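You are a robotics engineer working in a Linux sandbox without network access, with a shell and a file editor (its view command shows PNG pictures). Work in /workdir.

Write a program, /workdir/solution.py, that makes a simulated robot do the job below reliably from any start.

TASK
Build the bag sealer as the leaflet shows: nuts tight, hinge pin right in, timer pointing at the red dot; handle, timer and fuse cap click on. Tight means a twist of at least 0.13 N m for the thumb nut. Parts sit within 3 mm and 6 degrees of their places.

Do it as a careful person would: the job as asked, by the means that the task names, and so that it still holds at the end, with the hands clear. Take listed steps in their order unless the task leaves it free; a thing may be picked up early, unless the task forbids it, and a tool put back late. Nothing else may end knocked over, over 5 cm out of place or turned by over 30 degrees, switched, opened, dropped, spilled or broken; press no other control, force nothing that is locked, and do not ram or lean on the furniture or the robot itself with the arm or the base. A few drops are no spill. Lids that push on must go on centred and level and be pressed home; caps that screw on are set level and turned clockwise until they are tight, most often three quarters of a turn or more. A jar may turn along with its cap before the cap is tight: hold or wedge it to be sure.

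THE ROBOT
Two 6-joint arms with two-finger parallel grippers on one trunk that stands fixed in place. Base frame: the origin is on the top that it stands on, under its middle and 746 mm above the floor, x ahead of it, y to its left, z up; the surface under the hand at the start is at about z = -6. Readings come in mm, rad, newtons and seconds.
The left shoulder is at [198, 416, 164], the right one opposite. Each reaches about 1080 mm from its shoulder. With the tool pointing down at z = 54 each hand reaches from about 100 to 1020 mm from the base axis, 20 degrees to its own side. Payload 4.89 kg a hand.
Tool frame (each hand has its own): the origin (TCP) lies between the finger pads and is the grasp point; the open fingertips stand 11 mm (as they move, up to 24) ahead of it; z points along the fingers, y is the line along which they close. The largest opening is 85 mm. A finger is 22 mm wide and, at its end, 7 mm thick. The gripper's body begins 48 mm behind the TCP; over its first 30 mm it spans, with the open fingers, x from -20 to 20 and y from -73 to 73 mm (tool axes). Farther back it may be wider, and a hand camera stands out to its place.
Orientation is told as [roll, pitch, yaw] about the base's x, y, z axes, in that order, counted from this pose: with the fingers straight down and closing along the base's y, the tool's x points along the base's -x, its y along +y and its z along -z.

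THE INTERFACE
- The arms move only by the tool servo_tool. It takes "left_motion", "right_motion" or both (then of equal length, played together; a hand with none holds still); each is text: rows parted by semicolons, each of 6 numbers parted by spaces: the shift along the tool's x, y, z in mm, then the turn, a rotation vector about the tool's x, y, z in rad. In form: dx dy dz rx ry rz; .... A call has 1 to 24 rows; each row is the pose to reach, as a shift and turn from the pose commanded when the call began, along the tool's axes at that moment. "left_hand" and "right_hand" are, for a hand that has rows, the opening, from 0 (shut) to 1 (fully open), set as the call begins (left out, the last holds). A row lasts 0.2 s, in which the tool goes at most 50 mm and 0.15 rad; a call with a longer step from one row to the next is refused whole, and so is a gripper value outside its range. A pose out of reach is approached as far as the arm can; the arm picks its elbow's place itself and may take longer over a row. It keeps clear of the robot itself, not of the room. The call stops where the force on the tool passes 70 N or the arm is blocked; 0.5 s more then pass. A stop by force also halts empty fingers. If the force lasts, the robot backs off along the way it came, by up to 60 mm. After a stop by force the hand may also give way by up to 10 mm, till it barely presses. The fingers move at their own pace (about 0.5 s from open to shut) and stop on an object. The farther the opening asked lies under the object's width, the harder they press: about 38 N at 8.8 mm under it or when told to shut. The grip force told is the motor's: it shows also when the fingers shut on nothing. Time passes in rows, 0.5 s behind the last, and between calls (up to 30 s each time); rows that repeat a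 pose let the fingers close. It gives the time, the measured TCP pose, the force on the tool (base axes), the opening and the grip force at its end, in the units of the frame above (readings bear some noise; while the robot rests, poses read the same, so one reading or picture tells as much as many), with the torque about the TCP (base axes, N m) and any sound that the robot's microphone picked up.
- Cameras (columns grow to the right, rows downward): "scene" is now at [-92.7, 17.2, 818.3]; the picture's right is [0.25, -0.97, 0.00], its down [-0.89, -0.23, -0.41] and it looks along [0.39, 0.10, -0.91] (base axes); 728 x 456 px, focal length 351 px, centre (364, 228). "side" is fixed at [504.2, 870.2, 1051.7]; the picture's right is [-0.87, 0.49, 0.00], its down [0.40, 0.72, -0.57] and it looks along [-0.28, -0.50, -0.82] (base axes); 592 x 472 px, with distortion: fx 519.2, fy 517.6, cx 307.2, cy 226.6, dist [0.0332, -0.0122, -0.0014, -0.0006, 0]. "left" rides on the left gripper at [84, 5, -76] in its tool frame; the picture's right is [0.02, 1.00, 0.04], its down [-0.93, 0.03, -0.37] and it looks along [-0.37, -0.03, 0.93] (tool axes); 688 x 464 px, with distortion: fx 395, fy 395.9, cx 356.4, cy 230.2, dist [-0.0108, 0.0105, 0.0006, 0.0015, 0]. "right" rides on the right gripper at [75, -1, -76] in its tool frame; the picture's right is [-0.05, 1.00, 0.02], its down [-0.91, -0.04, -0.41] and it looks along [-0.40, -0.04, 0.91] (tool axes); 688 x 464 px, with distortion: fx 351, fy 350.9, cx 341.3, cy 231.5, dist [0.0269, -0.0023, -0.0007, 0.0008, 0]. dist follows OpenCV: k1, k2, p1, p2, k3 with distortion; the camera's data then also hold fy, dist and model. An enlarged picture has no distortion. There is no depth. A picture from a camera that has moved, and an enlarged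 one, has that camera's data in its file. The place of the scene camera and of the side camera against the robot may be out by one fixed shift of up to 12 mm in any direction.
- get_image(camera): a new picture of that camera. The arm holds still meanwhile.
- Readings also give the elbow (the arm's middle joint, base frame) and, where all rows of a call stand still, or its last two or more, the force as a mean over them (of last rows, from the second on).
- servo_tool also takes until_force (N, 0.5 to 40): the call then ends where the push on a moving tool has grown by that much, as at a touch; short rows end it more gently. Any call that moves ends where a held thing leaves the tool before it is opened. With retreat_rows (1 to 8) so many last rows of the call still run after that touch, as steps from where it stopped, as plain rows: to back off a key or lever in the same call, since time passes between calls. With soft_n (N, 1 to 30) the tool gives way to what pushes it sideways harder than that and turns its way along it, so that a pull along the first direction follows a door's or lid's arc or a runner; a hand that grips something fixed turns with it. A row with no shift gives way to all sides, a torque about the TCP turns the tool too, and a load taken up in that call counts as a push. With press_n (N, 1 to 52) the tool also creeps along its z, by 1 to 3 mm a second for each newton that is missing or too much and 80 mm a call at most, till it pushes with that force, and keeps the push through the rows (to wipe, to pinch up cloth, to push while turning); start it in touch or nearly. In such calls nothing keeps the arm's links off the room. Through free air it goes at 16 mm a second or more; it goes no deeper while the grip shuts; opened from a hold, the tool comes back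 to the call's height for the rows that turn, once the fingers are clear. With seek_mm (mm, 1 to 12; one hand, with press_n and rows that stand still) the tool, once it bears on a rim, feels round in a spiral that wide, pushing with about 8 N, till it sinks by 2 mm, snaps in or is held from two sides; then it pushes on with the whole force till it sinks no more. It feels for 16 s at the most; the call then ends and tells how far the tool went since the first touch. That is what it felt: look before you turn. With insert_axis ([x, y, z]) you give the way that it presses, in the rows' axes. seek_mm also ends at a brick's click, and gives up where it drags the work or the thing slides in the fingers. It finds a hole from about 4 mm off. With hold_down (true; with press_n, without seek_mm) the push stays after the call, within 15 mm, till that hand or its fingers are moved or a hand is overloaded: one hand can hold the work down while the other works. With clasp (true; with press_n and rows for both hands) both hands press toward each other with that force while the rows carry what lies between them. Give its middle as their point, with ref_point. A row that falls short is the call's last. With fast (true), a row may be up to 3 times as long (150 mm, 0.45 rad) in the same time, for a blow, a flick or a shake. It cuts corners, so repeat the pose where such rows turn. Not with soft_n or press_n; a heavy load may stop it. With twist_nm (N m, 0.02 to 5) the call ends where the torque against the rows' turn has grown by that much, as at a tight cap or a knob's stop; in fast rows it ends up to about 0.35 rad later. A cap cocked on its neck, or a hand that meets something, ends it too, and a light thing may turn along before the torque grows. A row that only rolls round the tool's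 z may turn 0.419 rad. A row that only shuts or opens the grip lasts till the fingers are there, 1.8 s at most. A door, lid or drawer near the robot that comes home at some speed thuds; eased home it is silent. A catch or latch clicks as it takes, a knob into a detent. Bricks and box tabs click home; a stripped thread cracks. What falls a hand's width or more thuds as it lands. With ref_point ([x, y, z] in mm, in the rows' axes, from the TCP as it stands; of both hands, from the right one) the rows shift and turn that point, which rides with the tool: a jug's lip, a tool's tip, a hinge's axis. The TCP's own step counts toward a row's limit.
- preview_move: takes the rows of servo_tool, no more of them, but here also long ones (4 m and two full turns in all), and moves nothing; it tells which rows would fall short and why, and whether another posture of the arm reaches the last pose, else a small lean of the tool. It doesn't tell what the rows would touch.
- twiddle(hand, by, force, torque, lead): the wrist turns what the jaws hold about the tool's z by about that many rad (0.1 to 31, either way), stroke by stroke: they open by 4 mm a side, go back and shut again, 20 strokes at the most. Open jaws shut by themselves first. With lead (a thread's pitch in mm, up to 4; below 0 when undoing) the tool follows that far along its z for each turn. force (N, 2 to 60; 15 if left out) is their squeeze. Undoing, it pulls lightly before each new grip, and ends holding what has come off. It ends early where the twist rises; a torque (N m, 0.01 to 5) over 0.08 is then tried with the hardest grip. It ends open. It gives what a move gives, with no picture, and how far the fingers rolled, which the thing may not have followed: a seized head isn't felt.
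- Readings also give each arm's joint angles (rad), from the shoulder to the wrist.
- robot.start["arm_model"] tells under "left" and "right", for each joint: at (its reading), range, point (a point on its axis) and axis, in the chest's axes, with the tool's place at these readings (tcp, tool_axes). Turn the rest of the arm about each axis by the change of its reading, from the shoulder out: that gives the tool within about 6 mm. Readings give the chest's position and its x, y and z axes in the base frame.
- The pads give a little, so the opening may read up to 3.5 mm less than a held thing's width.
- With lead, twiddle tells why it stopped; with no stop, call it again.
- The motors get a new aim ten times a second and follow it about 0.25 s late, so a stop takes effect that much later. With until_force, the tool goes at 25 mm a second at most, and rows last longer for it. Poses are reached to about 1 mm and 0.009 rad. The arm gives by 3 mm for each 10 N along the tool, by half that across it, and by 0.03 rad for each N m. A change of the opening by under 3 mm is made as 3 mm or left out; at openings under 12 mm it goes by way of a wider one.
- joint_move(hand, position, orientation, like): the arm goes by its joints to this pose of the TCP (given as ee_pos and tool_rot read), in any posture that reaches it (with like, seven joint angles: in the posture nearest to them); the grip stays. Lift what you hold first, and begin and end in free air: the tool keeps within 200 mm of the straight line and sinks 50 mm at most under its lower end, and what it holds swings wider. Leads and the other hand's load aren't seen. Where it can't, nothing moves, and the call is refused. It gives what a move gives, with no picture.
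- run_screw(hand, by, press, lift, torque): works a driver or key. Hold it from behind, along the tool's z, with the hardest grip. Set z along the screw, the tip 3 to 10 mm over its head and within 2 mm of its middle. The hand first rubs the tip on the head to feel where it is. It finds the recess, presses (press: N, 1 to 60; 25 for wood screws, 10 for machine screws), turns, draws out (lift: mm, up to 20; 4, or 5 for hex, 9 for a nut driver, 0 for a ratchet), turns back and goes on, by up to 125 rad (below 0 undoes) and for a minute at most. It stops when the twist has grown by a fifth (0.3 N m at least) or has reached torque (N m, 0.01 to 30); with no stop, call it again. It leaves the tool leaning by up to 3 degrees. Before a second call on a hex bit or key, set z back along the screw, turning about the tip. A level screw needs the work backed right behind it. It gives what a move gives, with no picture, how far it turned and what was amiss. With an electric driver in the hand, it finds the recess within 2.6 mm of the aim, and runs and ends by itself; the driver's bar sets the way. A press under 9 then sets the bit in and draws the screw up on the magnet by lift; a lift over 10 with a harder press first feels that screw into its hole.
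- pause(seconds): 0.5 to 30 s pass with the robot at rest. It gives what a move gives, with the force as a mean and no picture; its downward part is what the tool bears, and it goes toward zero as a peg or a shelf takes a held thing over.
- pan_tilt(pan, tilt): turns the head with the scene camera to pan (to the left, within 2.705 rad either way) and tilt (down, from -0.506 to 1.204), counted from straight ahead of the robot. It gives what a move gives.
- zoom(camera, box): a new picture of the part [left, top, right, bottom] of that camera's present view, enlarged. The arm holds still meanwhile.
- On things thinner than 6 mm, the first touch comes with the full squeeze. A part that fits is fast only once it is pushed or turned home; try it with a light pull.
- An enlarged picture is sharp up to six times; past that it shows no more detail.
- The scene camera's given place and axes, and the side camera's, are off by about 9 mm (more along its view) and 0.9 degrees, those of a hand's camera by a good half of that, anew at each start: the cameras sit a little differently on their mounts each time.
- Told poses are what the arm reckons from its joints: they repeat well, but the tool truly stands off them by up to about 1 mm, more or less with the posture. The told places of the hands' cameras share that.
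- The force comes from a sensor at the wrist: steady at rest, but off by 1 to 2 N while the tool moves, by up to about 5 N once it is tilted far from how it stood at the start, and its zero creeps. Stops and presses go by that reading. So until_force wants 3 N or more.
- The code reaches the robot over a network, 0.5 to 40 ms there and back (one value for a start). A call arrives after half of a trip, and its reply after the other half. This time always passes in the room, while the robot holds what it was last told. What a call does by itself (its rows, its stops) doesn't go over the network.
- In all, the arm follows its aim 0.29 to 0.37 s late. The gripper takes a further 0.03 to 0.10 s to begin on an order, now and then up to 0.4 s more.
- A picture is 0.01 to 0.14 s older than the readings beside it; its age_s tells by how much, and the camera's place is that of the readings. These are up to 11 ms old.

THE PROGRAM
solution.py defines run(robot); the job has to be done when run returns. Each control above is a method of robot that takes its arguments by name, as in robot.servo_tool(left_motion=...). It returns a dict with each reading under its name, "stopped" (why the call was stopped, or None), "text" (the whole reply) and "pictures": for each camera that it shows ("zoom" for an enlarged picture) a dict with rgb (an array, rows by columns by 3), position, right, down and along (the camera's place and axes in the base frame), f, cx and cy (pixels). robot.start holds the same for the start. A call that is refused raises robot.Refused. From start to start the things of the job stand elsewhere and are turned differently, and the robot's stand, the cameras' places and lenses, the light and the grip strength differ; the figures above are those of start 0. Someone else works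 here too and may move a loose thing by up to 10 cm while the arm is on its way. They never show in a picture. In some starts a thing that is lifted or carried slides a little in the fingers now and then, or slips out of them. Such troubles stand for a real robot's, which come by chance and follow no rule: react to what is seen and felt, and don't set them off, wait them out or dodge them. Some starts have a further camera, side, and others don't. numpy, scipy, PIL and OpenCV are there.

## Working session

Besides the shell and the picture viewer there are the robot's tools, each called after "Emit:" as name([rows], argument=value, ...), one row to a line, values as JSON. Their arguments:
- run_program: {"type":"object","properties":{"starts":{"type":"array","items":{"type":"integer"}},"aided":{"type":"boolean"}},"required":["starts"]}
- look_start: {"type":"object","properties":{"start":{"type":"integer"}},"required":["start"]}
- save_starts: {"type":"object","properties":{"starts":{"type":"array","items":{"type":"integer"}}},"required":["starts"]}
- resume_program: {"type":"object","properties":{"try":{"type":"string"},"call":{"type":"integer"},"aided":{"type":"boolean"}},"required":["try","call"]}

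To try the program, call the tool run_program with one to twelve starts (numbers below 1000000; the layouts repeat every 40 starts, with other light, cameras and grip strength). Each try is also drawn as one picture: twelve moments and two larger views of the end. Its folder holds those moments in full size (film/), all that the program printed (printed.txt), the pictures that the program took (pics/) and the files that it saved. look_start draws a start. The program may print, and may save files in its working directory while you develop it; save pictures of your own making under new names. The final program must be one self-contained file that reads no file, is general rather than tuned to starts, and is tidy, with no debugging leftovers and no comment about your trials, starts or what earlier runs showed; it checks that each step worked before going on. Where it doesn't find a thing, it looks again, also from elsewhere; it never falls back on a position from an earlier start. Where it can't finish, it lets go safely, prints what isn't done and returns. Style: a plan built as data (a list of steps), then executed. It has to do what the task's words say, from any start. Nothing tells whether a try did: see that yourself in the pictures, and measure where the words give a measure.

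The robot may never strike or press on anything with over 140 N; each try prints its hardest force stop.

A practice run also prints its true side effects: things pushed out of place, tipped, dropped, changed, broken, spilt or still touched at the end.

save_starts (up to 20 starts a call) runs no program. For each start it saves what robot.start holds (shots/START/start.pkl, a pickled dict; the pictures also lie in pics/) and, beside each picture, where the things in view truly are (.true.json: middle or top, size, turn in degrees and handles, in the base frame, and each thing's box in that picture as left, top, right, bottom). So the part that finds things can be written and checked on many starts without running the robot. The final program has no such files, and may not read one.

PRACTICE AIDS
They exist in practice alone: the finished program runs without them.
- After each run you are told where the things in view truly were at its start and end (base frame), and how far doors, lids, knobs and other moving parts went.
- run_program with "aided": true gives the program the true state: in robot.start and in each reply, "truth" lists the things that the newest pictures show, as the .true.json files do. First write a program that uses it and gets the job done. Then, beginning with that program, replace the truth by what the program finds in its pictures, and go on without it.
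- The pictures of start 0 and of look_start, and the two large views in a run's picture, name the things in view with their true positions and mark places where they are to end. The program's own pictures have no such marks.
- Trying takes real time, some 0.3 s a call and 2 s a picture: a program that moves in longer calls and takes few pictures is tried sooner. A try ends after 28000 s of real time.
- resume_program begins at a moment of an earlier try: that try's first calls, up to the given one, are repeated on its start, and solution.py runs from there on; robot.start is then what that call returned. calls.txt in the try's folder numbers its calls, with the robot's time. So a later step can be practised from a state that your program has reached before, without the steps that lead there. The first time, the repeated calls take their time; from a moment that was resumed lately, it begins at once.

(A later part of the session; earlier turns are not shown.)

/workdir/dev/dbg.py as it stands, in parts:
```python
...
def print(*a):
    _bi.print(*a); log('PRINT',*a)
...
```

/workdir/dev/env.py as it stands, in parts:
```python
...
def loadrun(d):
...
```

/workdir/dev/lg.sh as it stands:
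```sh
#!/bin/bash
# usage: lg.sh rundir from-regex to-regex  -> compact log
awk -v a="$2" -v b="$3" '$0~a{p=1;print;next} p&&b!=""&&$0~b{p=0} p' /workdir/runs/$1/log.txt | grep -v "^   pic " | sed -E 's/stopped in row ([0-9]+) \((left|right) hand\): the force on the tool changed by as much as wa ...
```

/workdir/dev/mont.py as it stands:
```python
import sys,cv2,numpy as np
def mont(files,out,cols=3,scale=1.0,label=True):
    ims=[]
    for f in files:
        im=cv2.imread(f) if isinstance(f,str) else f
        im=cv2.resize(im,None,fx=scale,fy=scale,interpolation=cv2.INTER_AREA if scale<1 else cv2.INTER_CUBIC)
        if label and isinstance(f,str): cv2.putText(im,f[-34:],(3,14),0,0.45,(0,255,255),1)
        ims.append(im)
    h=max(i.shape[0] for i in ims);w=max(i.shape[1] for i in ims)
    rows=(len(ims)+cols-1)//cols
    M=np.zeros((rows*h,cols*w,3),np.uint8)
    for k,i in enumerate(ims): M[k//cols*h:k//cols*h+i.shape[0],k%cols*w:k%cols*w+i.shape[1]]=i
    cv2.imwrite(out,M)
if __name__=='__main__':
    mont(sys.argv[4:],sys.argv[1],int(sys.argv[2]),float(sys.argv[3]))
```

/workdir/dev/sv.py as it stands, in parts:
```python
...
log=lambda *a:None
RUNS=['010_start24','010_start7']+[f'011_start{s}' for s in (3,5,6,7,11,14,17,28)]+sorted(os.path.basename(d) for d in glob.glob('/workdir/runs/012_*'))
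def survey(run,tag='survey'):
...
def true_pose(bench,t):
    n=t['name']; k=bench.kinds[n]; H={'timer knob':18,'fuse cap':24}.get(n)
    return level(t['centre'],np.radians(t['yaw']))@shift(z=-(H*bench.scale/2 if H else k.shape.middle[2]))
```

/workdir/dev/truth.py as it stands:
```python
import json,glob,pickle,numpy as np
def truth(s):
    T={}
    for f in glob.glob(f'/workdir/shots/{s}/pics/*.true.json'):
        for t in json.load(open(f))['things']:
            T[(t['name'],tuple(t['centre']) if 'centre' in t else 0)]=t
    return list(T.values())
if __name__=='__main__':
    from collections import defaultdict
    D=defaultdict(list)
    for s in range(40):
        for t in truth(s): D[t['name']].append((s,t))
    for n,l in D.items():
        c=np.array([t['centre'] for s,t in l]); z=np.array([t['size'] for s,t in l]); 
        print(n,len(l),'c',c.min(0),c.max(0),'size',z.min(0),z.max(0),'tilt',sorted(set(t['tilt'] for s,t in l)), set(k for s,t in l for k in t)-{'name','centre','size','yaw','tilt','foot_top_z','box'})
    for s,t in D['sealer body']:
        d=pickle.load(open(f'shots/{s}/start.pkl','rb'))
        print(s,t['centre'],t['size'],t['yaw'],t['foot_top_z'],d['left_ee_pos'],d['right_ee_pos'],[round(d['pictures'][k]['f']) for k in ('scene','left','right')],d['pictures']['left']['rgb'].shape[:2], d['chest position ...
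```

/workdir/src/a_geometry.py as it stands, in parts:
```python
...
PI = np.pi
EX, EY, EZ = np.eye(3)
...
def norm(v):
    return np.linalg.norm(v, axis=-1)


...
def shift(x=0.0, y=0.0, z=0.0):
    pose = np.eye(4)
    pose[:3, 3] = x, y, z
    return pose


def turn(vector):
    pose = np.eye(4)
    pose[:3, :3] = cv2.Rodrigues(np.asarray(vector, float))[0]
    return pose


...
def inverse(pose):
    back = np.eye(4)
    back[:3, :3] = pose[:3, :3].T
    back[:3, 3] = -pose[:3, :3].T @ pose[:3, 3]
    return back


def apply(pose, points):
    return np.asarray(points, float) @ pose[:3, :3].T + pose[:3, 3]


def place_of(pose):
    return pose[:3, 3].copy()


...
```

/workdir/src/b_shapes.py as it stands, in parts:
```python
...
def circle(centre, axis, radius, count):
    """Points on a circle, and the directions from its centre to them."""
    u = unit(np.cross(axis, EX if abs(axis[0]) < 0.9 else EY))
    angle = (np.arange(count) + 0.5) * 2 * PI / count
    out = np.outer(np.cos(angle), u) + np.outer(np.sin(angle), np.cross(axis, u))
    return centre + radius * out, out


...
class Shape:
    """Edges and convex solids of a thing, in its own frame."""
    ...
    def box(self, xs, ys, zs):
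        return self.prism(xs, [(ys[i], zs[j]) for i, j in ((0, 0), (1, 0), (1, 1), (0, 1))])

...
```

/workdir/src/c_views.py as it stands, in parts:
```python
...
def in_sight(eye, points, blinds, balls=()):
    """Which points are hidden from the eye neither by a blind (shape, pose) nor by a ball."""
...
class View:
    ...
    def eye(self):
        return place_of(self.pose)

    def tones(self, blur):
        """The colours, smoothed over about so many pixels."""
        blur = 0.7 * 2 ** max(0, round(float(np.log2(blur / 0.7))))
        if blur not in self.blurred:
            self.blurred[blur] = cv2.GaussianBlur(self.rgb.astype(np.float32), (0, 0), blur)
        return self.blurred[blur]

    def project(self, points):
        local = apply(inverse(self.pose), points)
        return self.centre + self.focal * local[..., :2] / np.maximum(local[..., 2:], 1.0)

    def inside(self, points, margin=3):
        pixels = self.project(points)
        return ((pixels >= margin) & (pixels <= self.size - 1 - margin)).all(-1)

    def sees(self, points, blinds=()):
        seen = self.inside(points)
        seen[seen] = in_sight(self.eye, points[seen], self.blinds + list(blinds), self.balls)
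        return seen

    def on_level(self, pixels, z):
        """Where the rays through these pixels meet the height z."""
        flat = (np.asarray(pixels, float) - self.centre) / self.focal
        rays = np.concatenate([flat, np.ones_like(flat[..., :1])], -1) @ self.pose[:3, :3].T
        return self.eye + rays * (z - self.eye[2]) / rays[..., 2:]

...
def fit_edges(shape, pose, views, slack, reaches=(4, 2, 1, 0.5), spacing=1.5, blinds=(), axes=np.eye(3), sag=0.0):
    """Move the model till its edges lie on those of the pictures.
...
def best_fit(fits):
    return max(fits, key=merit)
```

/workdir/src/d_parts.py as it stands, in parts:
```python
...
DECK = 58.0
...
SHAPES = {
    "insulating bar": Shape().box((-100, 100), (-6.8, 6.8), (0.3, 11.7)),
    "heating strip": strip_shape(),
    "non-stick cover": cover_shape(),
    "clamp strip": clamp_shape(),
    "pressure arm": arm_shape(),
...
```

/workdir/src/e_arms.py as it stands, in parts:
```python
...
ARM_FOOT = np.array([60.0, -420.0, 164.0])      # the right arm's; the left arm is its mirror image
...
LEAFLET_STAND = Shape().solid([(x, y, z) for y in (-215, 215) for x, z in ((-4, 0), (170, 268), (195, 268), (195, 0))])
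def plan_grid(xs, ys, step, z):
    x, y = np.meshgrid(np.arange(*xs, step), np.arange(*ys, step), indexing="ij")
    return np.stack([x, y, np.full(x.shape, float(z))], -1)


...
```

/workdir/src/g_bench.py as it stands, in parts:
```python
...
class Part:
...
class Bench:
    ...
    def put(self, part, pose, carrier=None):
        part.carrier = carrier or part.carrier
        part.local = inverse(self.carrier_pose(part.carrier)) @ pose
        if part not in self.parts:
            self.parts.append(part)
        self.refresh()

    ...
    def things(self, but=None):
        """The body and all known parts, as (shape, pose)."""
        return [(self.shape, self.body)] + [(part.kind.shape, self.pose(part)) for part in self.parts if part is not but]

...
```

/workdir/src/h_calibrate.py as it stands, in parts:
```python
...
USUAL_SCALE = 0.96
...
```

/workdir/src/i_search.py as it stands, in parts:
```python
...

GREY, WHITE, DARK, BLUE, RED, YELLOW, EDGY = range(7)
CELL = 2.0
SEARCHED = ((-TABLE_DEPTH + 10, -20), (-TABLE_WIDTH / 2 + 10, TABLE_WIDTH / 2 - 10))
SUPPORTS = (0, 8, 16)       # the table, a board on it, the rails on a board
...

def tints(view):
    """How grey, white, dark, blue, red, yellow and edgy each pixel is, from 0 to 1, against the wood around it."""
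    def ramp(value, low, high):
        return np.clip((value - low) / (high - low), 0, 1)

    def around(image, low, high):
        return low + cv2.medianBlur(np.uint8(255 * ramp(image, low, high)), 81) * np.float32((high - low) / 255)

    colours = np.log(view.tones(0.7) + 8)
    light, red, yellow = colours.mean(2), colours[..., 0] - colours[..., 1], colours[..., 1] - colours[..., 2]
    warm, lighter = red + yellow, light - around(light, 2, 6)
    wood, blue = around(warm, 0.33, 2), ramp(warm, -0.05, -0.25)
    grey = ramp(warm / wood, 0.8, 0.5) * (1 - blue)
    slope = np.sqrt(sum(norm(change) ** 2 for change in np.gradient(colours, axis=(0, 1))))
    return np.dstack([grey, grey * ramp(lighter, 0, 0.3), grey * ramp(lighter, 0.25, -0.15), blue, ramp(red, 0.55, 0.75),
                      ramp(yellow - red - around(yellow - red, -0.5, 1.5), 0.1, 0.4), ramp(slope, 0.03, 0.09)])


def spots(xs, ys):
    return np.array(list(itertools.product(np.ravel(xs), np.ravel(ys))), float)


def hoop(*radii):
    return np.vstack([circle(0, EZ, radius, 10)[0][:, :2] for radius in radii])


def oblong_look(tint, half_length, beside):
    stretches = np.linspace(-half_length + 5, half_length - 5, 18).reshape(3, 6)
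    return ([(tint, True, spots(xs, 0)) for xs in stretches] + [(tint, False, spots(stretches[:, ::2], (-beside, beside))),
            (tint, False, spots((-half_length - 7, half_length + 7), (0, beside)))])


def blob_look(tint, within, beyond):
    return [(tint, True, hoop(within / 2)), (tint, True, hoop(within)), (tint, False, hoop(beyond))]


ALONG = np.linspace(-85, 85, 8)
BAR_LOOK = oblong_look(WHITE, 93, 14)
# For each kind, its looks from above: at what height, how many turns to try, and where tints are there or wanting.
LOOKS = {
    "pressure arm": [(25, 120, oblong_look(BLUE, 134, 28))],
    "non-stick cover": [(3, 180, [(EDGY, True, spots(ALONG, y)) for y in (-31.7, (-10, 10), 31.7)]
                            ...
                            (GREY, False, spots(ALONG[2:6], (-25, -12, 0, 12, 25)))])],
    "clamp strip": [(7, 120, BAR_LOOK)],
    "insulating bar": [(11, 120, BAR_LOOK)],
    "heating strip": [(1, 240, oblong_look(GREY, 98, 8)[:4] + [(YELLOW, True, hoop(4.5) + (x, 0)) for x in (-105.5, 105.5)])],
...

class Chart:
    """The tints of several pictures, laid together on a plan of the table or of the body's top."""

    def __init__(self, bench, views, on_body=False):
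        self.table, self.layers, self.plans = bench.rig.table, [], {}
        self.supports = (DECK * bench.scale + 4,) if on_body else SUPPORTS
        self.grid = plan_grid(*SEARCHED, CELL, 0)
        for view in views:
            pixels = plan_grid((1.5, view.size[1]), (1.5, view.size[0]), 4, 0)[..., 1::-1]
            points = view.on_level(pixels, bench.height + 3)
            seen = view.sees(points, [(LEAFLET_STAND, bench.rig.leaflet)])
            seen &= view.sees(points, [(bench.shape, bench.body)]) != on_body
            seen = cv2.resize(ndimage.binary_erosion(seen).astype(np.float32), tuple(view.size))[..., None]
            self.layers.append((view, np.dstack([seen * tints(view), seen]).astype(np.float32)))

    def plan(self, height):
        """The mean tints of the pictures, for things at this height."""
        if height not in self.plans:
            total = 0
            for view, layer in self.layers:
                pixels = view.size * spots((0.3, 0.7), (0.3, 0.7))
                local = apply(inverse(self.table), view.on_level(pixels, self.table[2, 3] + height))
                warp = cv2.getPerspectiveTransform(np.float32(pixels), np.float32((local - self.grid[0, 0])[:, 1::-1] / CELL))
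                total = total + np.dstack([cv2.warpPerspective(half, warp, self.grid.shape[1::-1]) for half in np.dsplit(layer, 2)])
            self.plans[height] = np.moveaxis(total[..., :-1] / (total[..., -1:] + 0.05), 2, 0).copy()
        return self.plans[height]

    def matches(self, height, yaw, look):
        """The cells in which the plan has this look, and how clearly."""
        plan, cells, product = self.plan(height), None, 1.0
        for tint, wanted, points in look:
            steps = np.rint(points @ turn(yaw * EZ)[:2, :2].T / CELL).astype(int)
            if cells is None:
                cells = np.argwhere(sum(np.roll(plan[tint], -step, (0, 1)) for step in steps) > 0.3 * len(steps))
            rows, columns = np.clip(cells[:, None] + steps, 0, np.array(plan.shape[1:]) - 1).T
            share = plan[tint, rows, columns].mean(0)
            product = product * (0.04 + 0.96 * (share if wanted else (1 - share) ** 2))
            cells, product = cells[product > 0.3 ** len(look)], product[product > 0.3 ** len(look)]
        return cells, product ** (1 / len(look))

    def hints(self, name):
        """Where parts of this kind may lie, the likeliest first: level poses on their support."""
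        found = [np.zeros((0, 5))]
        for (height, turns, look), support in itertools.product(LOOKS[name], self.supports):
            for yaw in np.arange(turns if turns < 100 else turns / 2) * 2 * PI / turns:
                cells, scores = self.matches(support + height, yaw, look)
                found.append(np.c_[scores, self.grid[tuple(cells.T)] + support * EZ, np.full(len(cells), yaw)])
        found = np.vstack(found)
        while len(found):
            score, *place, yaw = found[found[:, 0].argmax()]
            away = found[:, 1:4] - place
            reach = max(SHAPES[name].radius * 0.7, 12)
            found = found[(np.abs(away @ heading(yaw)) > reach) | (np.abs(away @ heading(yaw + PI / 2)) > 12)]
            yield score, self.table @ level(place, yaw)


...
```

View /tmp/m.png

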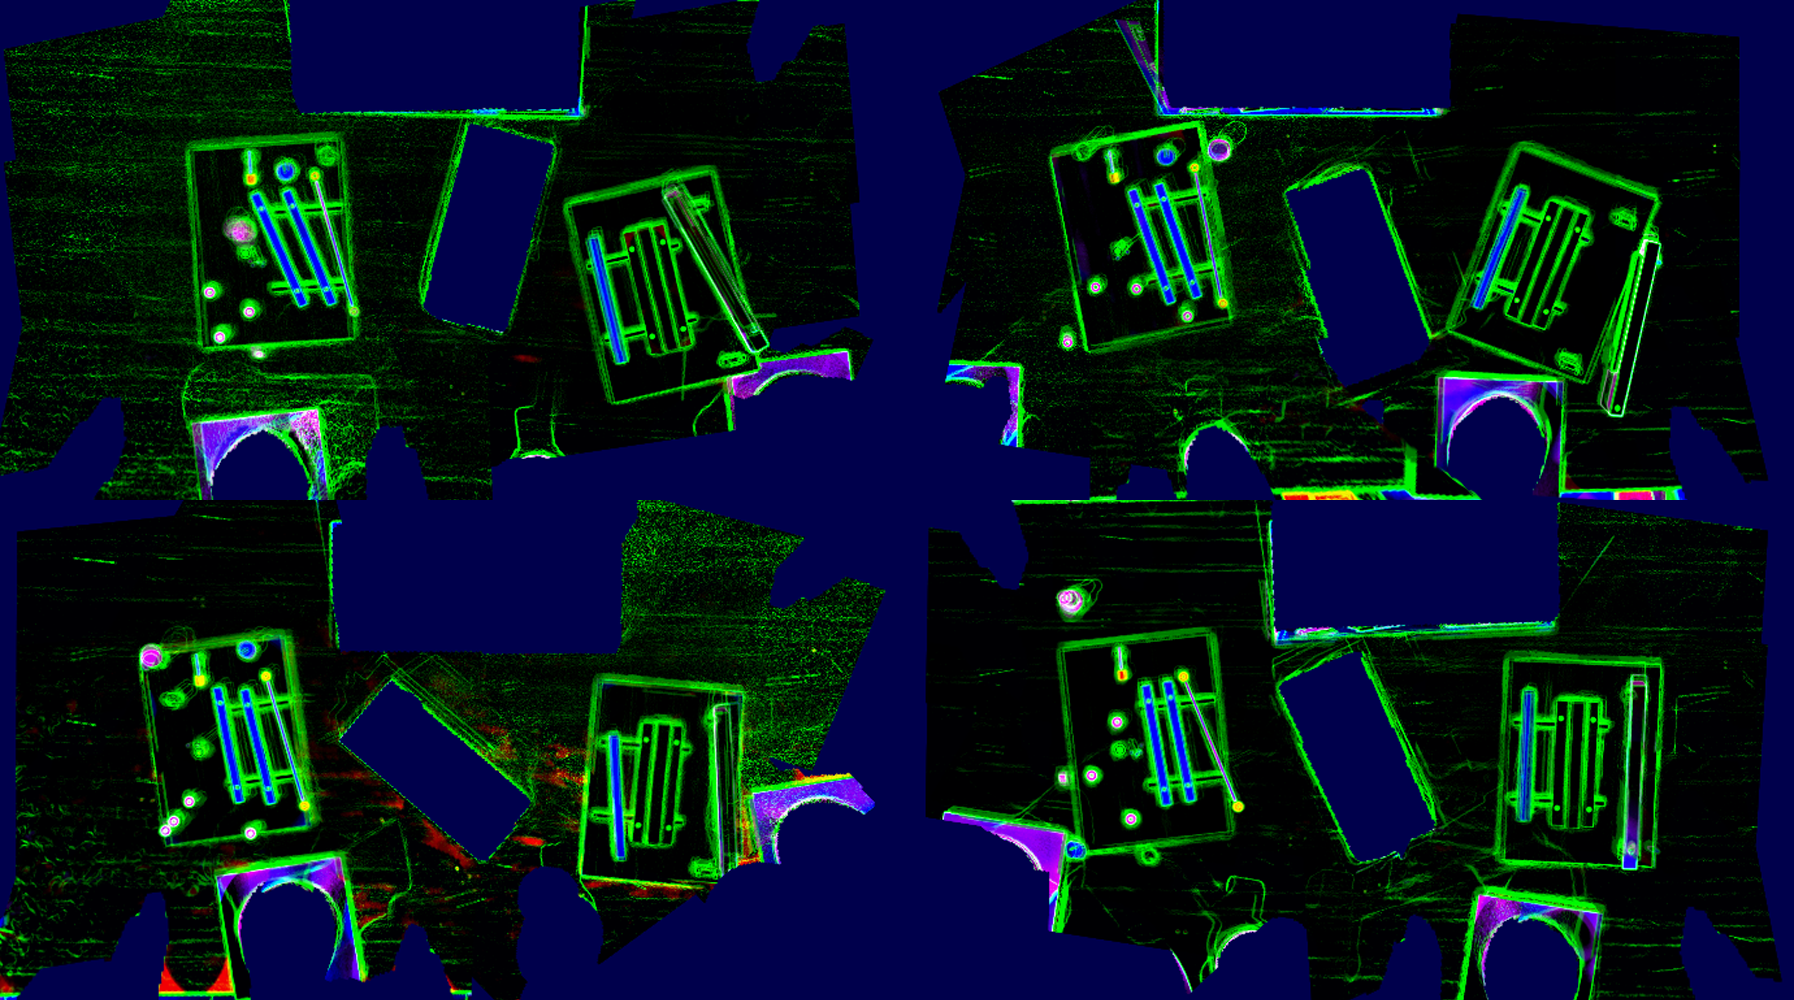

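```bash
cd /workdir; python3 - <<'E'
p='src/i_search.py'; s=open(p).read()
a=s.index("def tints("); b=s.index("def spots(")
s=s[:a]+'''def ground_of(view, height):
    """Where the ray of every fourth pixel meets this height."""
    return view.on_level(plan_grid((1.5, view.size[1]), (1.5, view.size[0]), 4, 0)[..., 1::-1], height)


@lru_cache(maxsize=32)
def tints(view):
    """How grey, white, dark, blue, red, yellow and edgy each pixel is, against the grey fingers and the wood around it."""
    def ramp(value, low, high):
        return np.clip((value - low) / (high - low), 0, 1)

    def around(image, low, high):
        return low + cv2.medianBlur(np.uint8(255 * ramp(image, low, high)), 81) * np.float32((high - low) / 255)

    colours = np.log(view.tones(0.7) + 8)
    fingers = colours[1::4, 1::4].reshape(-1, 3)[~in_sight(view.eye, ground_of(view, 0).reshape(-1, 3), view.blinds)]
    colours -= np.median(fingers - fingers.mean(1, keepdims=True), 0)
    light, red, yellow = colours.mean(2), colours[..., 0] - colours[..., 1], colours[..., 1] - colours[..., 2]
    warm, lighter = red + yellow, light - around(light, 2, 6)
    wood, blue = around(warm, 0.25, 2), ramp(warm, -0.12, -0.3)
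    grey = ramp(warm / wood, 0.75, 0.4) * (1 - blue)
    slope = np.sqrt(sum(norm(change) ** 2 for change in np.gradient(np.log(view.tones(1.4) + 8), axis=(0, 1))))
    return np.dstack([grey, grey * ramp(lighter, 0, 0.3), grey * ramp(lighter, 0.3, -0.1), blue, ramp(red, 0.5, 0.7),
                      ramp(yellow - red - around(yellow - red, -0.5, 1.5), 0.1, 0.4), ramp(slope - np.median(slope), 0.012, 0.04)])


'''+s[b:]
s=s.replace('''class Chart:''','''FOOT_PLATE = Shape().box((-92, 92), (-92, 92), (-20, 12))


class Chart:''')
a=s.index("    def __init__(self, bench, views, on_body"); b=s.index("    def plan(")
s=s[:a]+'''    def __init__(self, bench, views, on_body=False):
        self.table, self.size, self.layers, self.plans = bench.rig.table, bench.scale / USUAL_SCALE, [], {}
        self.supports = (DECK * bench.scale + 4,) if on_body else SUPPORTS
        self.grid = plan_grid(*SEARCHED, CELL, 0)
        body, *known = bench.things()
        known += [(FOOT_PLATE, shift(ARM_FOOT[0], side * ARM_FOOT[1])) for side in (-1, 1)]
        known += [(LEAFLET_STAND, bench.rig.leaflet @ shift(-12, side * 14)) for side in (-1, 1)]
        for view in views:
            points = ground_of(view, bench.height)
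            seen = view.sees(points, known) & (view.sees(points, [body]) != on_body)
            seen = cv2.resize(ndimage.binary_erosion(seen).astype(np.float32), tuple(view.size))[..., None]
            self.layers.append((view, np.dstack([seen * tints(view), seen]).astype(np.float32)))

'''+s[b:]
s=s.replace("np.rint(points @","np.rint(self.size * points @")
s=s.replace("laid together on a plan of the table or of the body's top.","laid together on a plan of the table or the body's top, without what is known.")
s=s.replace('''        for (height, turns, look), support in itertools.product(LOOKS[name], self.supports):
            for yaw in np.arange(turns if turns < 100 else turns / 2) * 2 * PI / turns:''','''        for (height, degrees, look), support in itertools.product(LOOKS[name], self.supports):
            for yaw in np.radians(degrees):''')
a=s.index("# For each kind, its looks"); b=s.index("FOOT_PLATE =")
s=s[:a]+'''COVER_LOOK = ([(EDGY, True, spots(ALONG, y)) for y in (-31.7, (-10, 10), 31.7)]
              + [(EDGY, True, spots(x, (-26, -18, 0, 18, 26))) for x in (-94, 94)]
              + [(EDGY, True, spots((-69, -65, 65, 69), (-24, 24))), (EDGY, False, spots(ALONG[2:6], (-23, 0, 23))),
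                 (GREY, False, spots(ALONG[2:6], (-25, -12, 0, 12, 25)))])
STRIP_LOOK = oblong_look(GREY, 98, 8)[:4] + [(YELLOW, True, hoop(4.5) + (x, 0)) for x in (-105.5, 105.5)]
PIN_LOOK = [(YELLOW, True, hoop(4) + (18, 0)), (GREY, True, spots(np.arange(-22, 8, 4), 0)),
            (YELLOW, False, hoop(14) + (18, 0)), (GREY, False, spots((-36, -42, -48), 0))]
# How the kinds look from above, the plainest first: at what height, in which turns, and where tints are there or wanting.
LOOKS = {
    "pressure arm": [(25, range(0, 180, 3), oblong_look(BLUE, 134, 28))],
    "clamp strip": [(7, range(0, 180, 3), BAR_LOOK)],
    "insulating bar": [(11, range(0, 180, 3), BAR_LOOK)],
    "heating strip": [(1, np.arange(0, 180, 1.5), STRIP_LOOK)],
    "non-stick cover": [(3, range(0, 180, 2), COVER_LOOK)],
    "fuse cap": [(15, [0], blob_look(RED, 7, 22))],
    "arm handle": [(25, [0], blob_look(DARK, 13, 27))],
    "timer knob": [(15, [0], blob_look(WHITE, 9.5, 21))],
    "hinge pin": [(7, range(0, 360, 15), PIN_LOOK)],
    "thumb nut": [(7, [0], blob_look(DARK, 6.5, 15))],
    "ceramic fuse": [(31, [0], blob_look(GREY, 1.6, 7)), (3, range(0, 180, 15), oblong_look(GREY, 16, 8))],
}
'''+s[b:]
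open(p,'w').write(s)
E
cd dev; cat > t27.py <<'E'
exec(open('sv.py').read())
def rests(kind,hint):
    R=[np.eye(4),turn(PI*EX)]+([turn(a*EZ)@turn(PI/2*EY) for a in np.arange(12)*PI/6] if kind.round else [turn(PI/2*EX),turn(-PI/2*EX)])
    if kind.name=='pressure arm': R+=[turn(PI*EZ)@r for r in R]
    out=[]
    for r in R:
        P=r@shift(*-kind.shape.middle); out.append(hint@shift(z=-apply(P,kind.shape.corners)[:,2].min())@P)
    return out
for run in RUNS[int(sys.argv[1])::2]:
    m,bench,V=survey(run); out=[]; tt=0
    for n in LOOKS:
        t0=time.time(); ch=Chart(bench,V)
        A=list({round(t['centre'][0]/5)*1000+round(t['centre'][1]/5):t for t in m['all'] if t['name']==n or (n,t['name'])==('clamp strip','insulating bar')}.values())
        T=[np.array(t['centre']) for t in A]
        H=list(itertools.islice(ch.hints(n),12)); good=[]; bad=[0]; tt+=time.time()-t0
        for c in T: good.append(max([s for s,p in H if norm(p[:2,3]-c[:2])<10],default=0))
        bad+=[s for s,p in H if not any(norm(p[:2,3]-c[:2])<max(24,SHAPES[n].radius*1.1) for c in T)]
        out.append(f"{min(good,default=0)*100:3.0f}/{max(bad)*100:2.0f}"+('*' if min(good,default=0)<=max(bad) else ' '))
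        for t in A:
            if t['name']!=n: continue
            k=bench.kinds[n]; P=true_pose(bench,t)
            if t['tilt']>45:
                c=np.array(t['centre']); h=min(H,key=lambda h:norm(h[1][:2,3]-c[:2]))[1]
                P=best_fit([fit_edges(k.shape,shift(*c-apply(r,k.shape.middle))@r,V,(2,2,2,.1,.1,.1),(3,1.5),3) for r in rests(k,h)]).pose
            bench.put(Part(k,P),P)
    print(run[9:].rjust(3),*out,round(tt,1))
E
echo "    arm     clamp   bar     strip   cover   cap     handle  knob    pin     nut     fuse"; export OMP_NUM_THREADS=1; python3 t27.py 0 > /tmp/a.txt & python3 t27.py 1; wait; cat /tmp/a.txt
```

```text
    arm     clamp   bar     strip   cover   cap     handle  knob    pin     nut     fuse
  7  99/40   96/ 0   99/51   87/41   91/66   98/ 0   98/52   93/73   99/80   92/62    0/98* 22.6
  5  99/35   96/ 0   99/46   90/39   90/72   99/ 0   92/55   95/48   99/68   95/70   95/97* 24.0
  7  99/39   94/ 0   99/63   86/39   91/68   99/ 0   89/54   95/75   99/82   89/65    0/98* 22.3
 14  99/75   52/44   99/49   92/35   88/68   99/ 0   68/64   90/60   94/76   79/64    0/95* 23.3
 28  99/ 0   92/ 0   94/41   97/32   79/71   96/ 0   99/48   95/39   99/59   88/58    0/98* 23.0
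121  99/88   68/89*  99/90   86/47   90/70   99/ 0   75/79*  72/84*  97/85   73/81*   0/98* 27.8
128  99/64   82/97*  99/97   96/36   90/68   77/63   90/88   91/87   99/80   67/74*   0/98* 26.9
132  99/ 0   82/ 0   99/59   85/31   88/72   94/30   93/69   94/72   96/48   90/79   93/97* 24.2
138  99/37   79/ 0   99/50   99/44   88/65   96/49   97/58   95/65   99/77   92/68    0/96* 22.2
145  99/37   94/71   99/64   90/41   68/68   99/55   95/76   94/48   98/80   93/74    0/97* 23.0
159  99/36   84/47   96/49   97/31   83/69   98/ 0   96/64   96/88   99/85   91/60   89/96* 20.9
 24  98/38   71/ 0   96/39   91/34   93/68   98/ 0   68/61   63/53   98/70   77/70    0/97* 22.3
  3  99/50   87/69   99/74   96/ 0   82/72   98/ 0   97/70   94/72   99/60   87/67   86/96* 21.6
  6  99/37   90/69   99/71   98/ 0   79/65   98/ 0   90/70   92/68   97/57   93/67    0/95* 23.6
 11  99/49   95/68   99/70   86/48   87/73   95/39   98/67   93/51   99/79   92/68    0/95* 23.6
 17  99/73   97/91   99/91   98/37   84/71   98/ 0   87/53   95/84   99/75   75/67    0/98* 25.0
120  98/63   85/67   99/67   92/41   77/67   95/ 0   80/56   88/88*  97/86   56/49   85/91* 22.2
122  98/60   55/49   98/49   92/44   87/70   99/ 0   83/74   62/77*  93/87   90/83    0/95* 23.1
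130  99/41   95/63   99/63   97/42   92/69   93/37   97/58   96/82   99/59   88/64   95/95* 23.7
133  99/69   70/51   96/51   91/40   84/64   99/61   83/51   76/63   97/62   70/68   89/97* 22.2
139  99/55   82/ 0   99/56   83/ 0   85/69   98/ 0   83/78   88/51   97/75    0/72*   0/93* 23.5
148  99/39   85/ 0   98/49   95/33   87/68   98/ 0   98/50   97/ 0   99/51   91/70    0/98* 21.8
```

```bash
cd /workdir; python3 - <<'E'
p='src/i_search.py'; s=open(p).read()
a=s.index("    fingers = colours[1::4"); b=s.index("    slope = np.sqrt(")
s=s[:a]+'''    light, red, yellow = colours.mean(2), colours[..., 0] - colours[..., 1], colours[..., 1] - colours[..., 2]
    warm, lighter = red + yellow, light - around(light, 2, 6)
    fingers = warm[1::4, 1::4].ravel()[~in_sight(view.eye, ground_of(view, 0).reshape(-1, 3), view.blinds)]
    wood, blue = around(warm, 0.33, 2), ramp(warm - np.median(fingers), -0.15, -0.33)
    grey = ramp(wood - warm, 0.06 + 0.08 * wood, 0.14 + 0.25 * wood) * (1 - blue)
'''+s[b:]
s=s.replace("ramp(red, 0.5, 0.7)","ramp(red - around(red, -0.5, 1.5), 0.2, 0.4)")
open(p,'w').write(s)
p='dev/t27.py'; s=open(p).read()
s=s.replace("        for t in A:\n","""        if n==os.environ.get('SHOW'):
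            ims=[]
            for sc,p in H[:12]:
                c=place_of(p)+LOOKS[n][0][0]*EZ; v=min(V,key=lambda v:norm((v.eye-c)[:2])+1000*(not v.sees(c[None])[0]))
                im=cv2.resize(cv2.getRectSubPix(v.rgb[...,::-1].copy(),(60,60),tuple(map(float,np.clip(v.project(c),0,v.size-1)))),None,fx=2,fy=2); cv2.putText(im,f'{sc:.2f}',(2,12),0,.45,(0,255,0)); ims.append(im)
            mont(ims,f'/tmp/h_{run}.png',12,1)
        for t in A:
""")
s=s.replace("RUNS[int(sys.argv[1])::2]","RUNS[int(sys.argv[1])::int(sys.argv[2])]")
open(p,'w').write(s)
E
cd dev; export OMP_NUM_THREADS=1 SHOW="ceramic fuse"; rm -f /tmp/h_*; python3 t27.py 0 6 > /tmp/a.txt & python3 t27.py 1 6; wait; cat /tmp/a.txt; python3 -c "
from mont import mont;import glob
mont(sorted(glob.glob('/tmp/h_*')),'/tmp/m.png',1,1,False)"
```

```text
  7  99/40   94/ 0   94/50   85/38   91/66   98/ 0   97/51   92/76   99/81   90/63    0/99* 21.2
 14  99/73   67/ 0   99/50   94/33   88/68   99/52   71/68   93/65   94/74   82/63    0/95* 21.9
128  99/60   87/70   95/72   91/ 0   90/68   96/60   96/73   94/68   98/67   83/65    0/92* 22.6
145  99/ 0   96/50   98/47   90/32   69/68   99/61   97/68   94/48   98/80   93/76   86/98* 22.4
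 24  98/38   78/ 0   85/ 0   94/31   93/70   99/49   72/52   71/31   98/61   78/72    0/98* 20.0
 11  99/40   97/59   99/64   86/45   87/73   99/49   98/58   93/50   99/81   95/70    0/96* 22.4
122  98/55   63/ 0   99/48   92/ 0   87/70   99/56   68/71*  66/61   92/77   84/78    0/95* 20.5
139  99/49   86/ 0   99/56   85/ 0   85/69   99/42   86/53   88/ 0   96/65   66/61    0/90* 21.6
```

View /tmp/m.png

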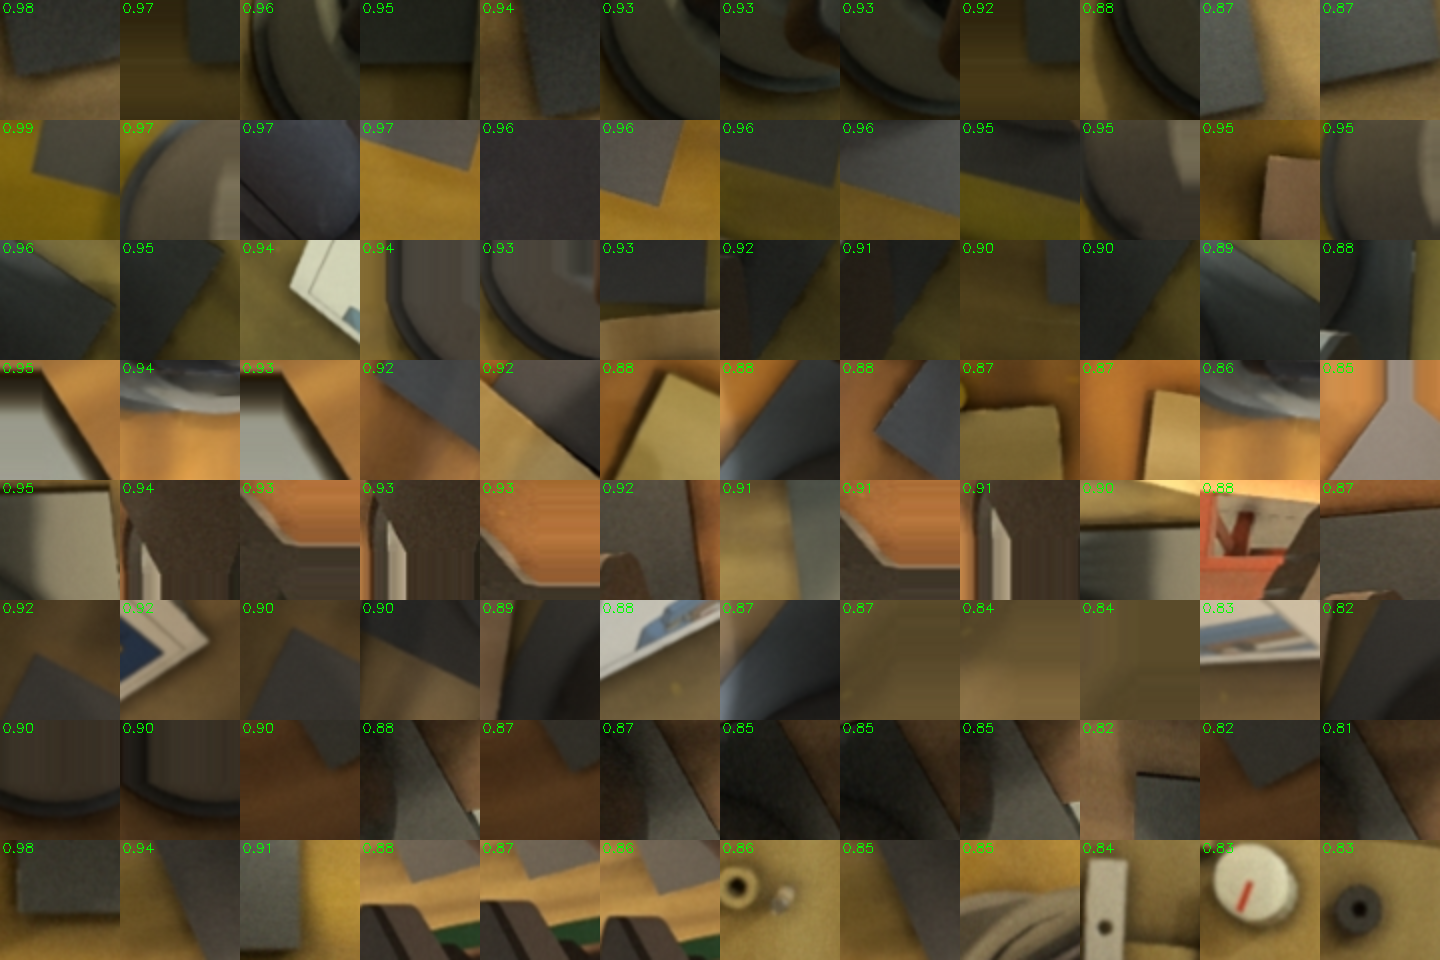

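```bash
cd /workdir; python3 - <<'E'
p='src/i_search.py'; s=open(p).read()
a=s.index("    fingers = warm[1::4"); b=s.index("def spots(")
s=s[:a]+'''    wood, smooth = around(warm, 0.33, 2), cv2.GaussianBlur(warm, (0, 0), 1.0)
    grey = ramp(wood - warm, 0.06 + 0.08 * wood, 0.14 + 0.25 * wood) * ramp(warm, -0.3, -0.15)
    rim = np.sort([np.roll(smooth, step, (0, 1)) for step in np.rint(hoop(8)).astype(int)], 0)[2]
    slope = np.sqrt(sum(norm(change) ** 2 for change in np.gradient(np.log(view.tones(1.4) + 8), axis=(0, 1))))
    return np.float32([grey, grey * ramp(lighter, 0, 0.3), grey * ramp(lighter, 0.3, -0.1), ramp(warm, 0.15, -0.2),
                       ramp(red - around(red, -0.5, 1.5), 0.2, 0.4),
                       ramp(yellow - red - around(yellow - red, -0.5, 1.5), 0.1, 0.4),
                       ramp(slope - np.median(slope), 0.012, 0.04), ramp(rim - smooth, 0.05, 0.25) * ramp(warm, -0.3, -0.15)])


'''+s[b:]
s=s.replace("GREY, WHITE, DARK, BLUE, RED, YELLOW, EDGY = range(7)","GREY, WHITE, DARK, BLUE, RED, YELLOW, EDGY, SPECK = range(8)")
s=s.replace('"""How grey, white, dark, blue, red, yellow and edgy each pixel is, against the grey fingers and the wood around it."""','"""How much each pixel has of each tint, from 0 to 1, mostly against the wood around it."""')
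s=s.replace('''[(31, [0], blob_look(GREY, 1.6, 7)), (3, range(0, 180, 15), oblong_look(GREY, 16, 8))]''','''[(31, [0], blob_look(SPECK, 1.6, 7)), (3, range(0, 180, 15), oblong_look(SPECK, 16, 8))]''')
s=s.replace('''            seen = cv2.resize(ndimage.binary_erosion(seen).astype(np.float32), tuple(view.size))[..., None]
            self.layers.append((view, np.dstack([seen * tints(view), seen]).astype(np.float32)))
''','''            self.masks[view] = cv2.resize(np.float32(ndimage.binary_erosion(seen)), tuple(view.size))
''').replace("self.layers, self.plans = bench.rig.table, bench.scale / USUAL_SCALE, [], {}","self.masks, self.plans = bench.rig.table, bench.scale / USUAL_SCALE, {}, {}")
a=s.index("    def plan("); b=s.index("    def hints(")
s=s[:a]+'''    def plan(self, tint, height):
        """The mean of the pictures' tint, for things at this height."""
        if (tint, height) not in self.plans:
            total = np.zeros((*self.grid.shape[:2], 2), np.float32)
            for view, mask in self.masks.items():
                pixels = view.size * spots((0.3, 0.7), (0.3, 0.7))
                local = apply(inverse(self.table), view.on_level(pixels, self.table[2, 3] + height))
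                warp = cv2.getPerspectiveTransform(np.float32(pixels), np.float32((local - self.grid[0, 0])[:, 1::-1] / CELL))
                total += cv2.warpPerspective(np.dstack([mask * tints(view)[tint], mask]), warp, self.grid.shape[1::-1])
            self.plans[tint, height] = total[..., 0] / (total[..., 1] + 0.05)
        return self.plans[tint, height]

    def matches(self, height, yaw, look):
        """The cells in which the plan has this look, and how clearly."""
        cells, product = None, 1.0
        for tint, wanted, points in look:
            plan, steps = self.plan(tint, height), np.rint(self.size * points @ turn(yaw * EZ)[:2, :2].T / CELL).astype(int)
            if cells is None:
                cells = np.argwhere(sum(np.roll(plan, -step, (0, 1)) for step in steps) > 0.3 * len(steps))
            share = plan[tuple(np.clip(cells[:, None] + steps, 0, np.array(plan.shape) - 1).T)].mean(0)
            product = product * (0.04 + 0.96 * (share if wanted else (1 - share) ** 2))
            cells, product = cells[product > 0.45 ** len(look)], product[product > 0.45 ** len(look)]
        return cells, product ** (1 / len(look))

'''+s[b:]
s=s.replace("FOOT_PLATE = Shape().box((-92, 92), (-92, 92), (-20, 12))","FOOT_PLATE = Shape().box((-98, 98), (-98, 98), (-20, 8))")
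open(p,'w').write(s)
E
cd dev; export OMP_NUM_THREADS=1 SHOW="ceramic fuse"; rm -f /tmp/h_*; echo "    arm     clamp   bar     strip   cover   cap     handle  knob    pin     nut     fuse"; python3 t27.py 0 2 > /tmp/a.txt & python3 t27.py 1 2; wait; cat /tmp/a.txt
```

```text
    arm     clamp   bar     strip   cover   cap     handle  knob    pin     nut     fuse
  7  99/ 0   94/ 0   94/50   85/ 0   91/66   98/ 0   97/55   92/76   99/81   90/59   87/71  14.4
  5  99/ 0   97/ 0   97/ 0   89/ 0   90/72   99/88   98/52   96/55   99/69   96/52   90/ 0  15.9
  7  99/ 0   94/ 0   93/62   84/ 0   91/68   99/ 0   97/56   93/75   99/82   89/60   84/69  14.5
 14  98/ 0   94/ 0   99/50   98/ 0   88/68   99/52   99/70   94/84   98/75   98/64   93/61  15.1
 28  97/ 0   95/ 0   99/ 0   95/ 0   80/71   98/ 0   99/48   95/ 0   99/58   90/ 0   94/ 0  15.0
121  99/90   93/88   99/89   92/ 0   89/70   99/ 0   98/77   96/86   99/85   97/80   93/55  18.0
128  99/ 0   95/70   95/72   92/ 0   90/68   96/65   98/73   94/84   99/58   91/70   75/71  14.9
132  99/ 0   93/ 0   99/49   86/ 0   88/72   97/52   99/60   93/65   96/49   73/70   94/46  15.4
138  99/ 0   88/ 0   90/48   98/ 0   88/65   99/52   99/54   96/65   99/77   92/58   91/45  14.7
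145  95/ 0   97/50   98/47   90/ 0   68/68   99/61   99/68   94/48   98/80   93/62   77/78* 14.8
159  98/ 0   97/ 0   98/ 0   96/ 0   83/69   98/ 0   97/64   95/82   99/68   91/51   97/ 0  14.0
 24  98/ 0   84/ 0   85/ 0   96/ 0   93/70   99/49   98/52   88/ 0   99/61   94/53   68/48  14.3
  3  99/ 0   89/ 0   99/45   96/ 0   82/72   98/ 0   97/53   94/ 0   99/58   96/46   87/59  14.0
  6  96/ 0   91/ 0   92/46   97/ 0   79/65   99/ 0   89/49   91/55   96/54   94/59   92/ 0  14.9
 11  99/ 0   98/59   99/64   86/ 0   87/73   99/49   99/58   93/50   99/68   95/65   88/68  15.5
 17  99/73   97/87   99/86   96/ 0   84/71   98/ 0   99/54   95/84   99/70    0/60*  83/70  16.2
120  96/ 0   99/ 0   99/66   98/47   77/68   99/ 0   97/71   96/74   97/80   84/ 0   93/76  14.7
122  98/ 0   91/ 0   99/48   92/ 0   87/70   99/56   68/71*  84/73   97/80   84/78   91/90  14.2
130  99/ 0   96/58   99/58   97/ 0   92/69   94/83   97/51   96/80   99/56   91/48   95/56  15.0
133  99/ 0   87/48   99/50   90/ 0   84/65   99/96   93/75   94/77   98/56   90/58   85/ 0  14.2
139  99/ 0   96/ 0   99/57   86/ 0   85/69   99/ 0   96/78   92/ 0   96/65   84/46   87/50  14.5
148  99/ 0   92/ 0   96/48   93/ 0   87/68   98/ 0   99/49   97/ 0   99/51   87/51   77/45  14.4
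```

```bash
cd /workdir/dev; cat > t29.py <<'E'
exec(open('sv.py').read())
ims=[]
for run,n in (('011_start17','thumb nut'),('012_start122','arm handle'),('012_start132','thumb nut')):
    m,bench,V=survey(run); H=list(itertools.islice(Chart(bench,V).hints(n),12))
    for t in m['all']:
        if t['name']!=n: continue
        c=np.array(t['centre']); sc=max([s for s,p in H if norm(p[:2,3]-c[:2])<10],default=0); print(run,c,sc)
        if sc<.75:
            for v in sorted(V,key=lambda v:norm((v.eye-c)[:2])+1000*(not v.inside(c)))[:2]:
                im=v.rgb[...,::-1].copy(); im=np.uint8(im*(0.5+0.5*Chart(bench,[v]).masks[v][...,None])); cv2.circle(im,tuple(map(int,v.project(c))),30,(0,255,0)); ims.append(im)
mont(ims[:6],'/tmp/m.png',3,0.7)
E
python3 t29.py
```

```text
011_start17 [190. 347.  14.] 0.9288309812545776
011_start17 [156. 375.  14.] 0
011_start17 [223. 344.  14.] 0.9515112042427063
011_start17 [295. 405.  14.] 0.9723711609840393
012_start122 [509.  24.  11.] 0.6792915463447571
012_start132 [181. 233.   9.] 0.9649734497070312
012_start132 [239. 293.   9.] 0.9790619015693665
012_start132 [246. 372.   1.] 0.9605945348739624
012_start132 [107. 316.   1.] 0.7264438271522522
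```

View /tmp/m.png

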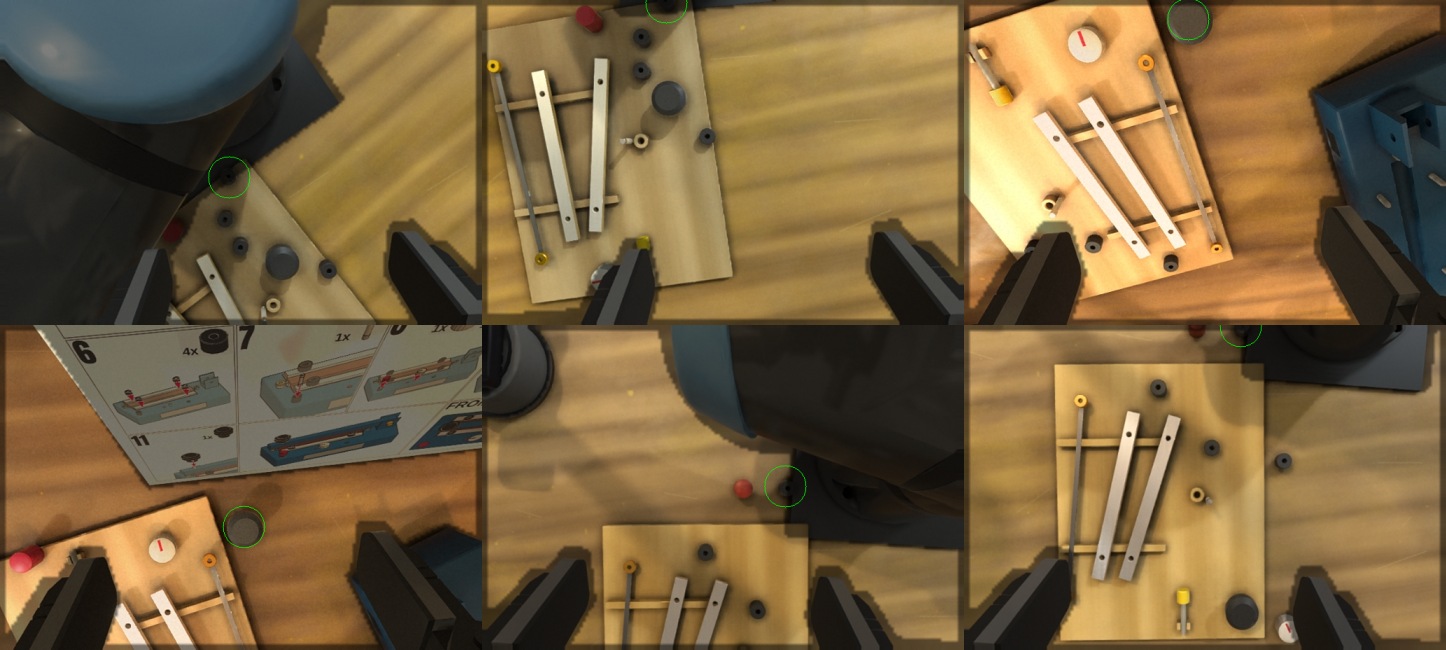

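```bash
cd /workdir; python3 - <<'E'
p='src/i_search.py'; s=open(p).read()
s=s.replace("FOOT_PLATE = Shape().box((-98, 98), (-98, 98), (-20, 8))\n","")
s=s.replace("        known += [(FOOT_PLATE, shift(ARM_FOOT[0], side * ARM_FOOT[1])) for side in (-1, 1)]\n","")
open(p,'w').write(s)
E
cd dev; W=120 ./lg.sh 011_start11 "== timer" "=====" | grep -E "part |pick fit|choice"; cat > t30.py <<'E'
exec(open('env.py').read())
m=loadrun('011_start11'); K=[i for i,x in enumerate(m['meta']) if x['tag']=='timer knob']; print(K)
for i in K[-8::2]+[K[-1]+3]:
    T={t['name']:t for t in m['meta'][i]['truth']}; print(i,[(round(T[n]['yaw'],1),round(T[n]['tilt'],1)) for n in('timer knob','sealer body') if n in T])
mont([m['meta'][i]['file'] for i in (K[-4],K[-2],K[-1]+4)]+[f'/workdir/runs/012_start{s}/pics/000_scene.png' for s in (122,145,128)],'/tmp/m.png',3,0.8)
E
python3 t30.py
```

```text
choice 1.578 left 23.996 33 [0.  0.  1.5] cpu 0.168
pick fit 0.91 290 [ 0.04  0.59  0.16 -0.   -0.    0.  ] z 8.307
choice 1.093 left 23.996 33 [0.  0.  1.5] cpu 0.078
pick fit 0.898 288 [-0.04 -0.05  0.04  0.   -0.    0.01] z 8.348
part 0.763 322 [-0.78  0.29  0.02 -0.23 -0.23  0.  ] 0.0
part 0.778 326 [ 0.38  0.02 -0.09  0.   -0.11 -0.02] 0.0
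[129, 130, 131, 132, 133, 134, 135, 136, 137, 138, 139, 140]
133 [(99.0, 0), (101.0, 0)]
135 [(99.0, 0), (101.0, 0)]
137 [(97.0, 0), (101.0, 0)]
139 [(97.0, 0), (101.0, 0)]
143 [(94.0, 0), (101.0, 0)]
```

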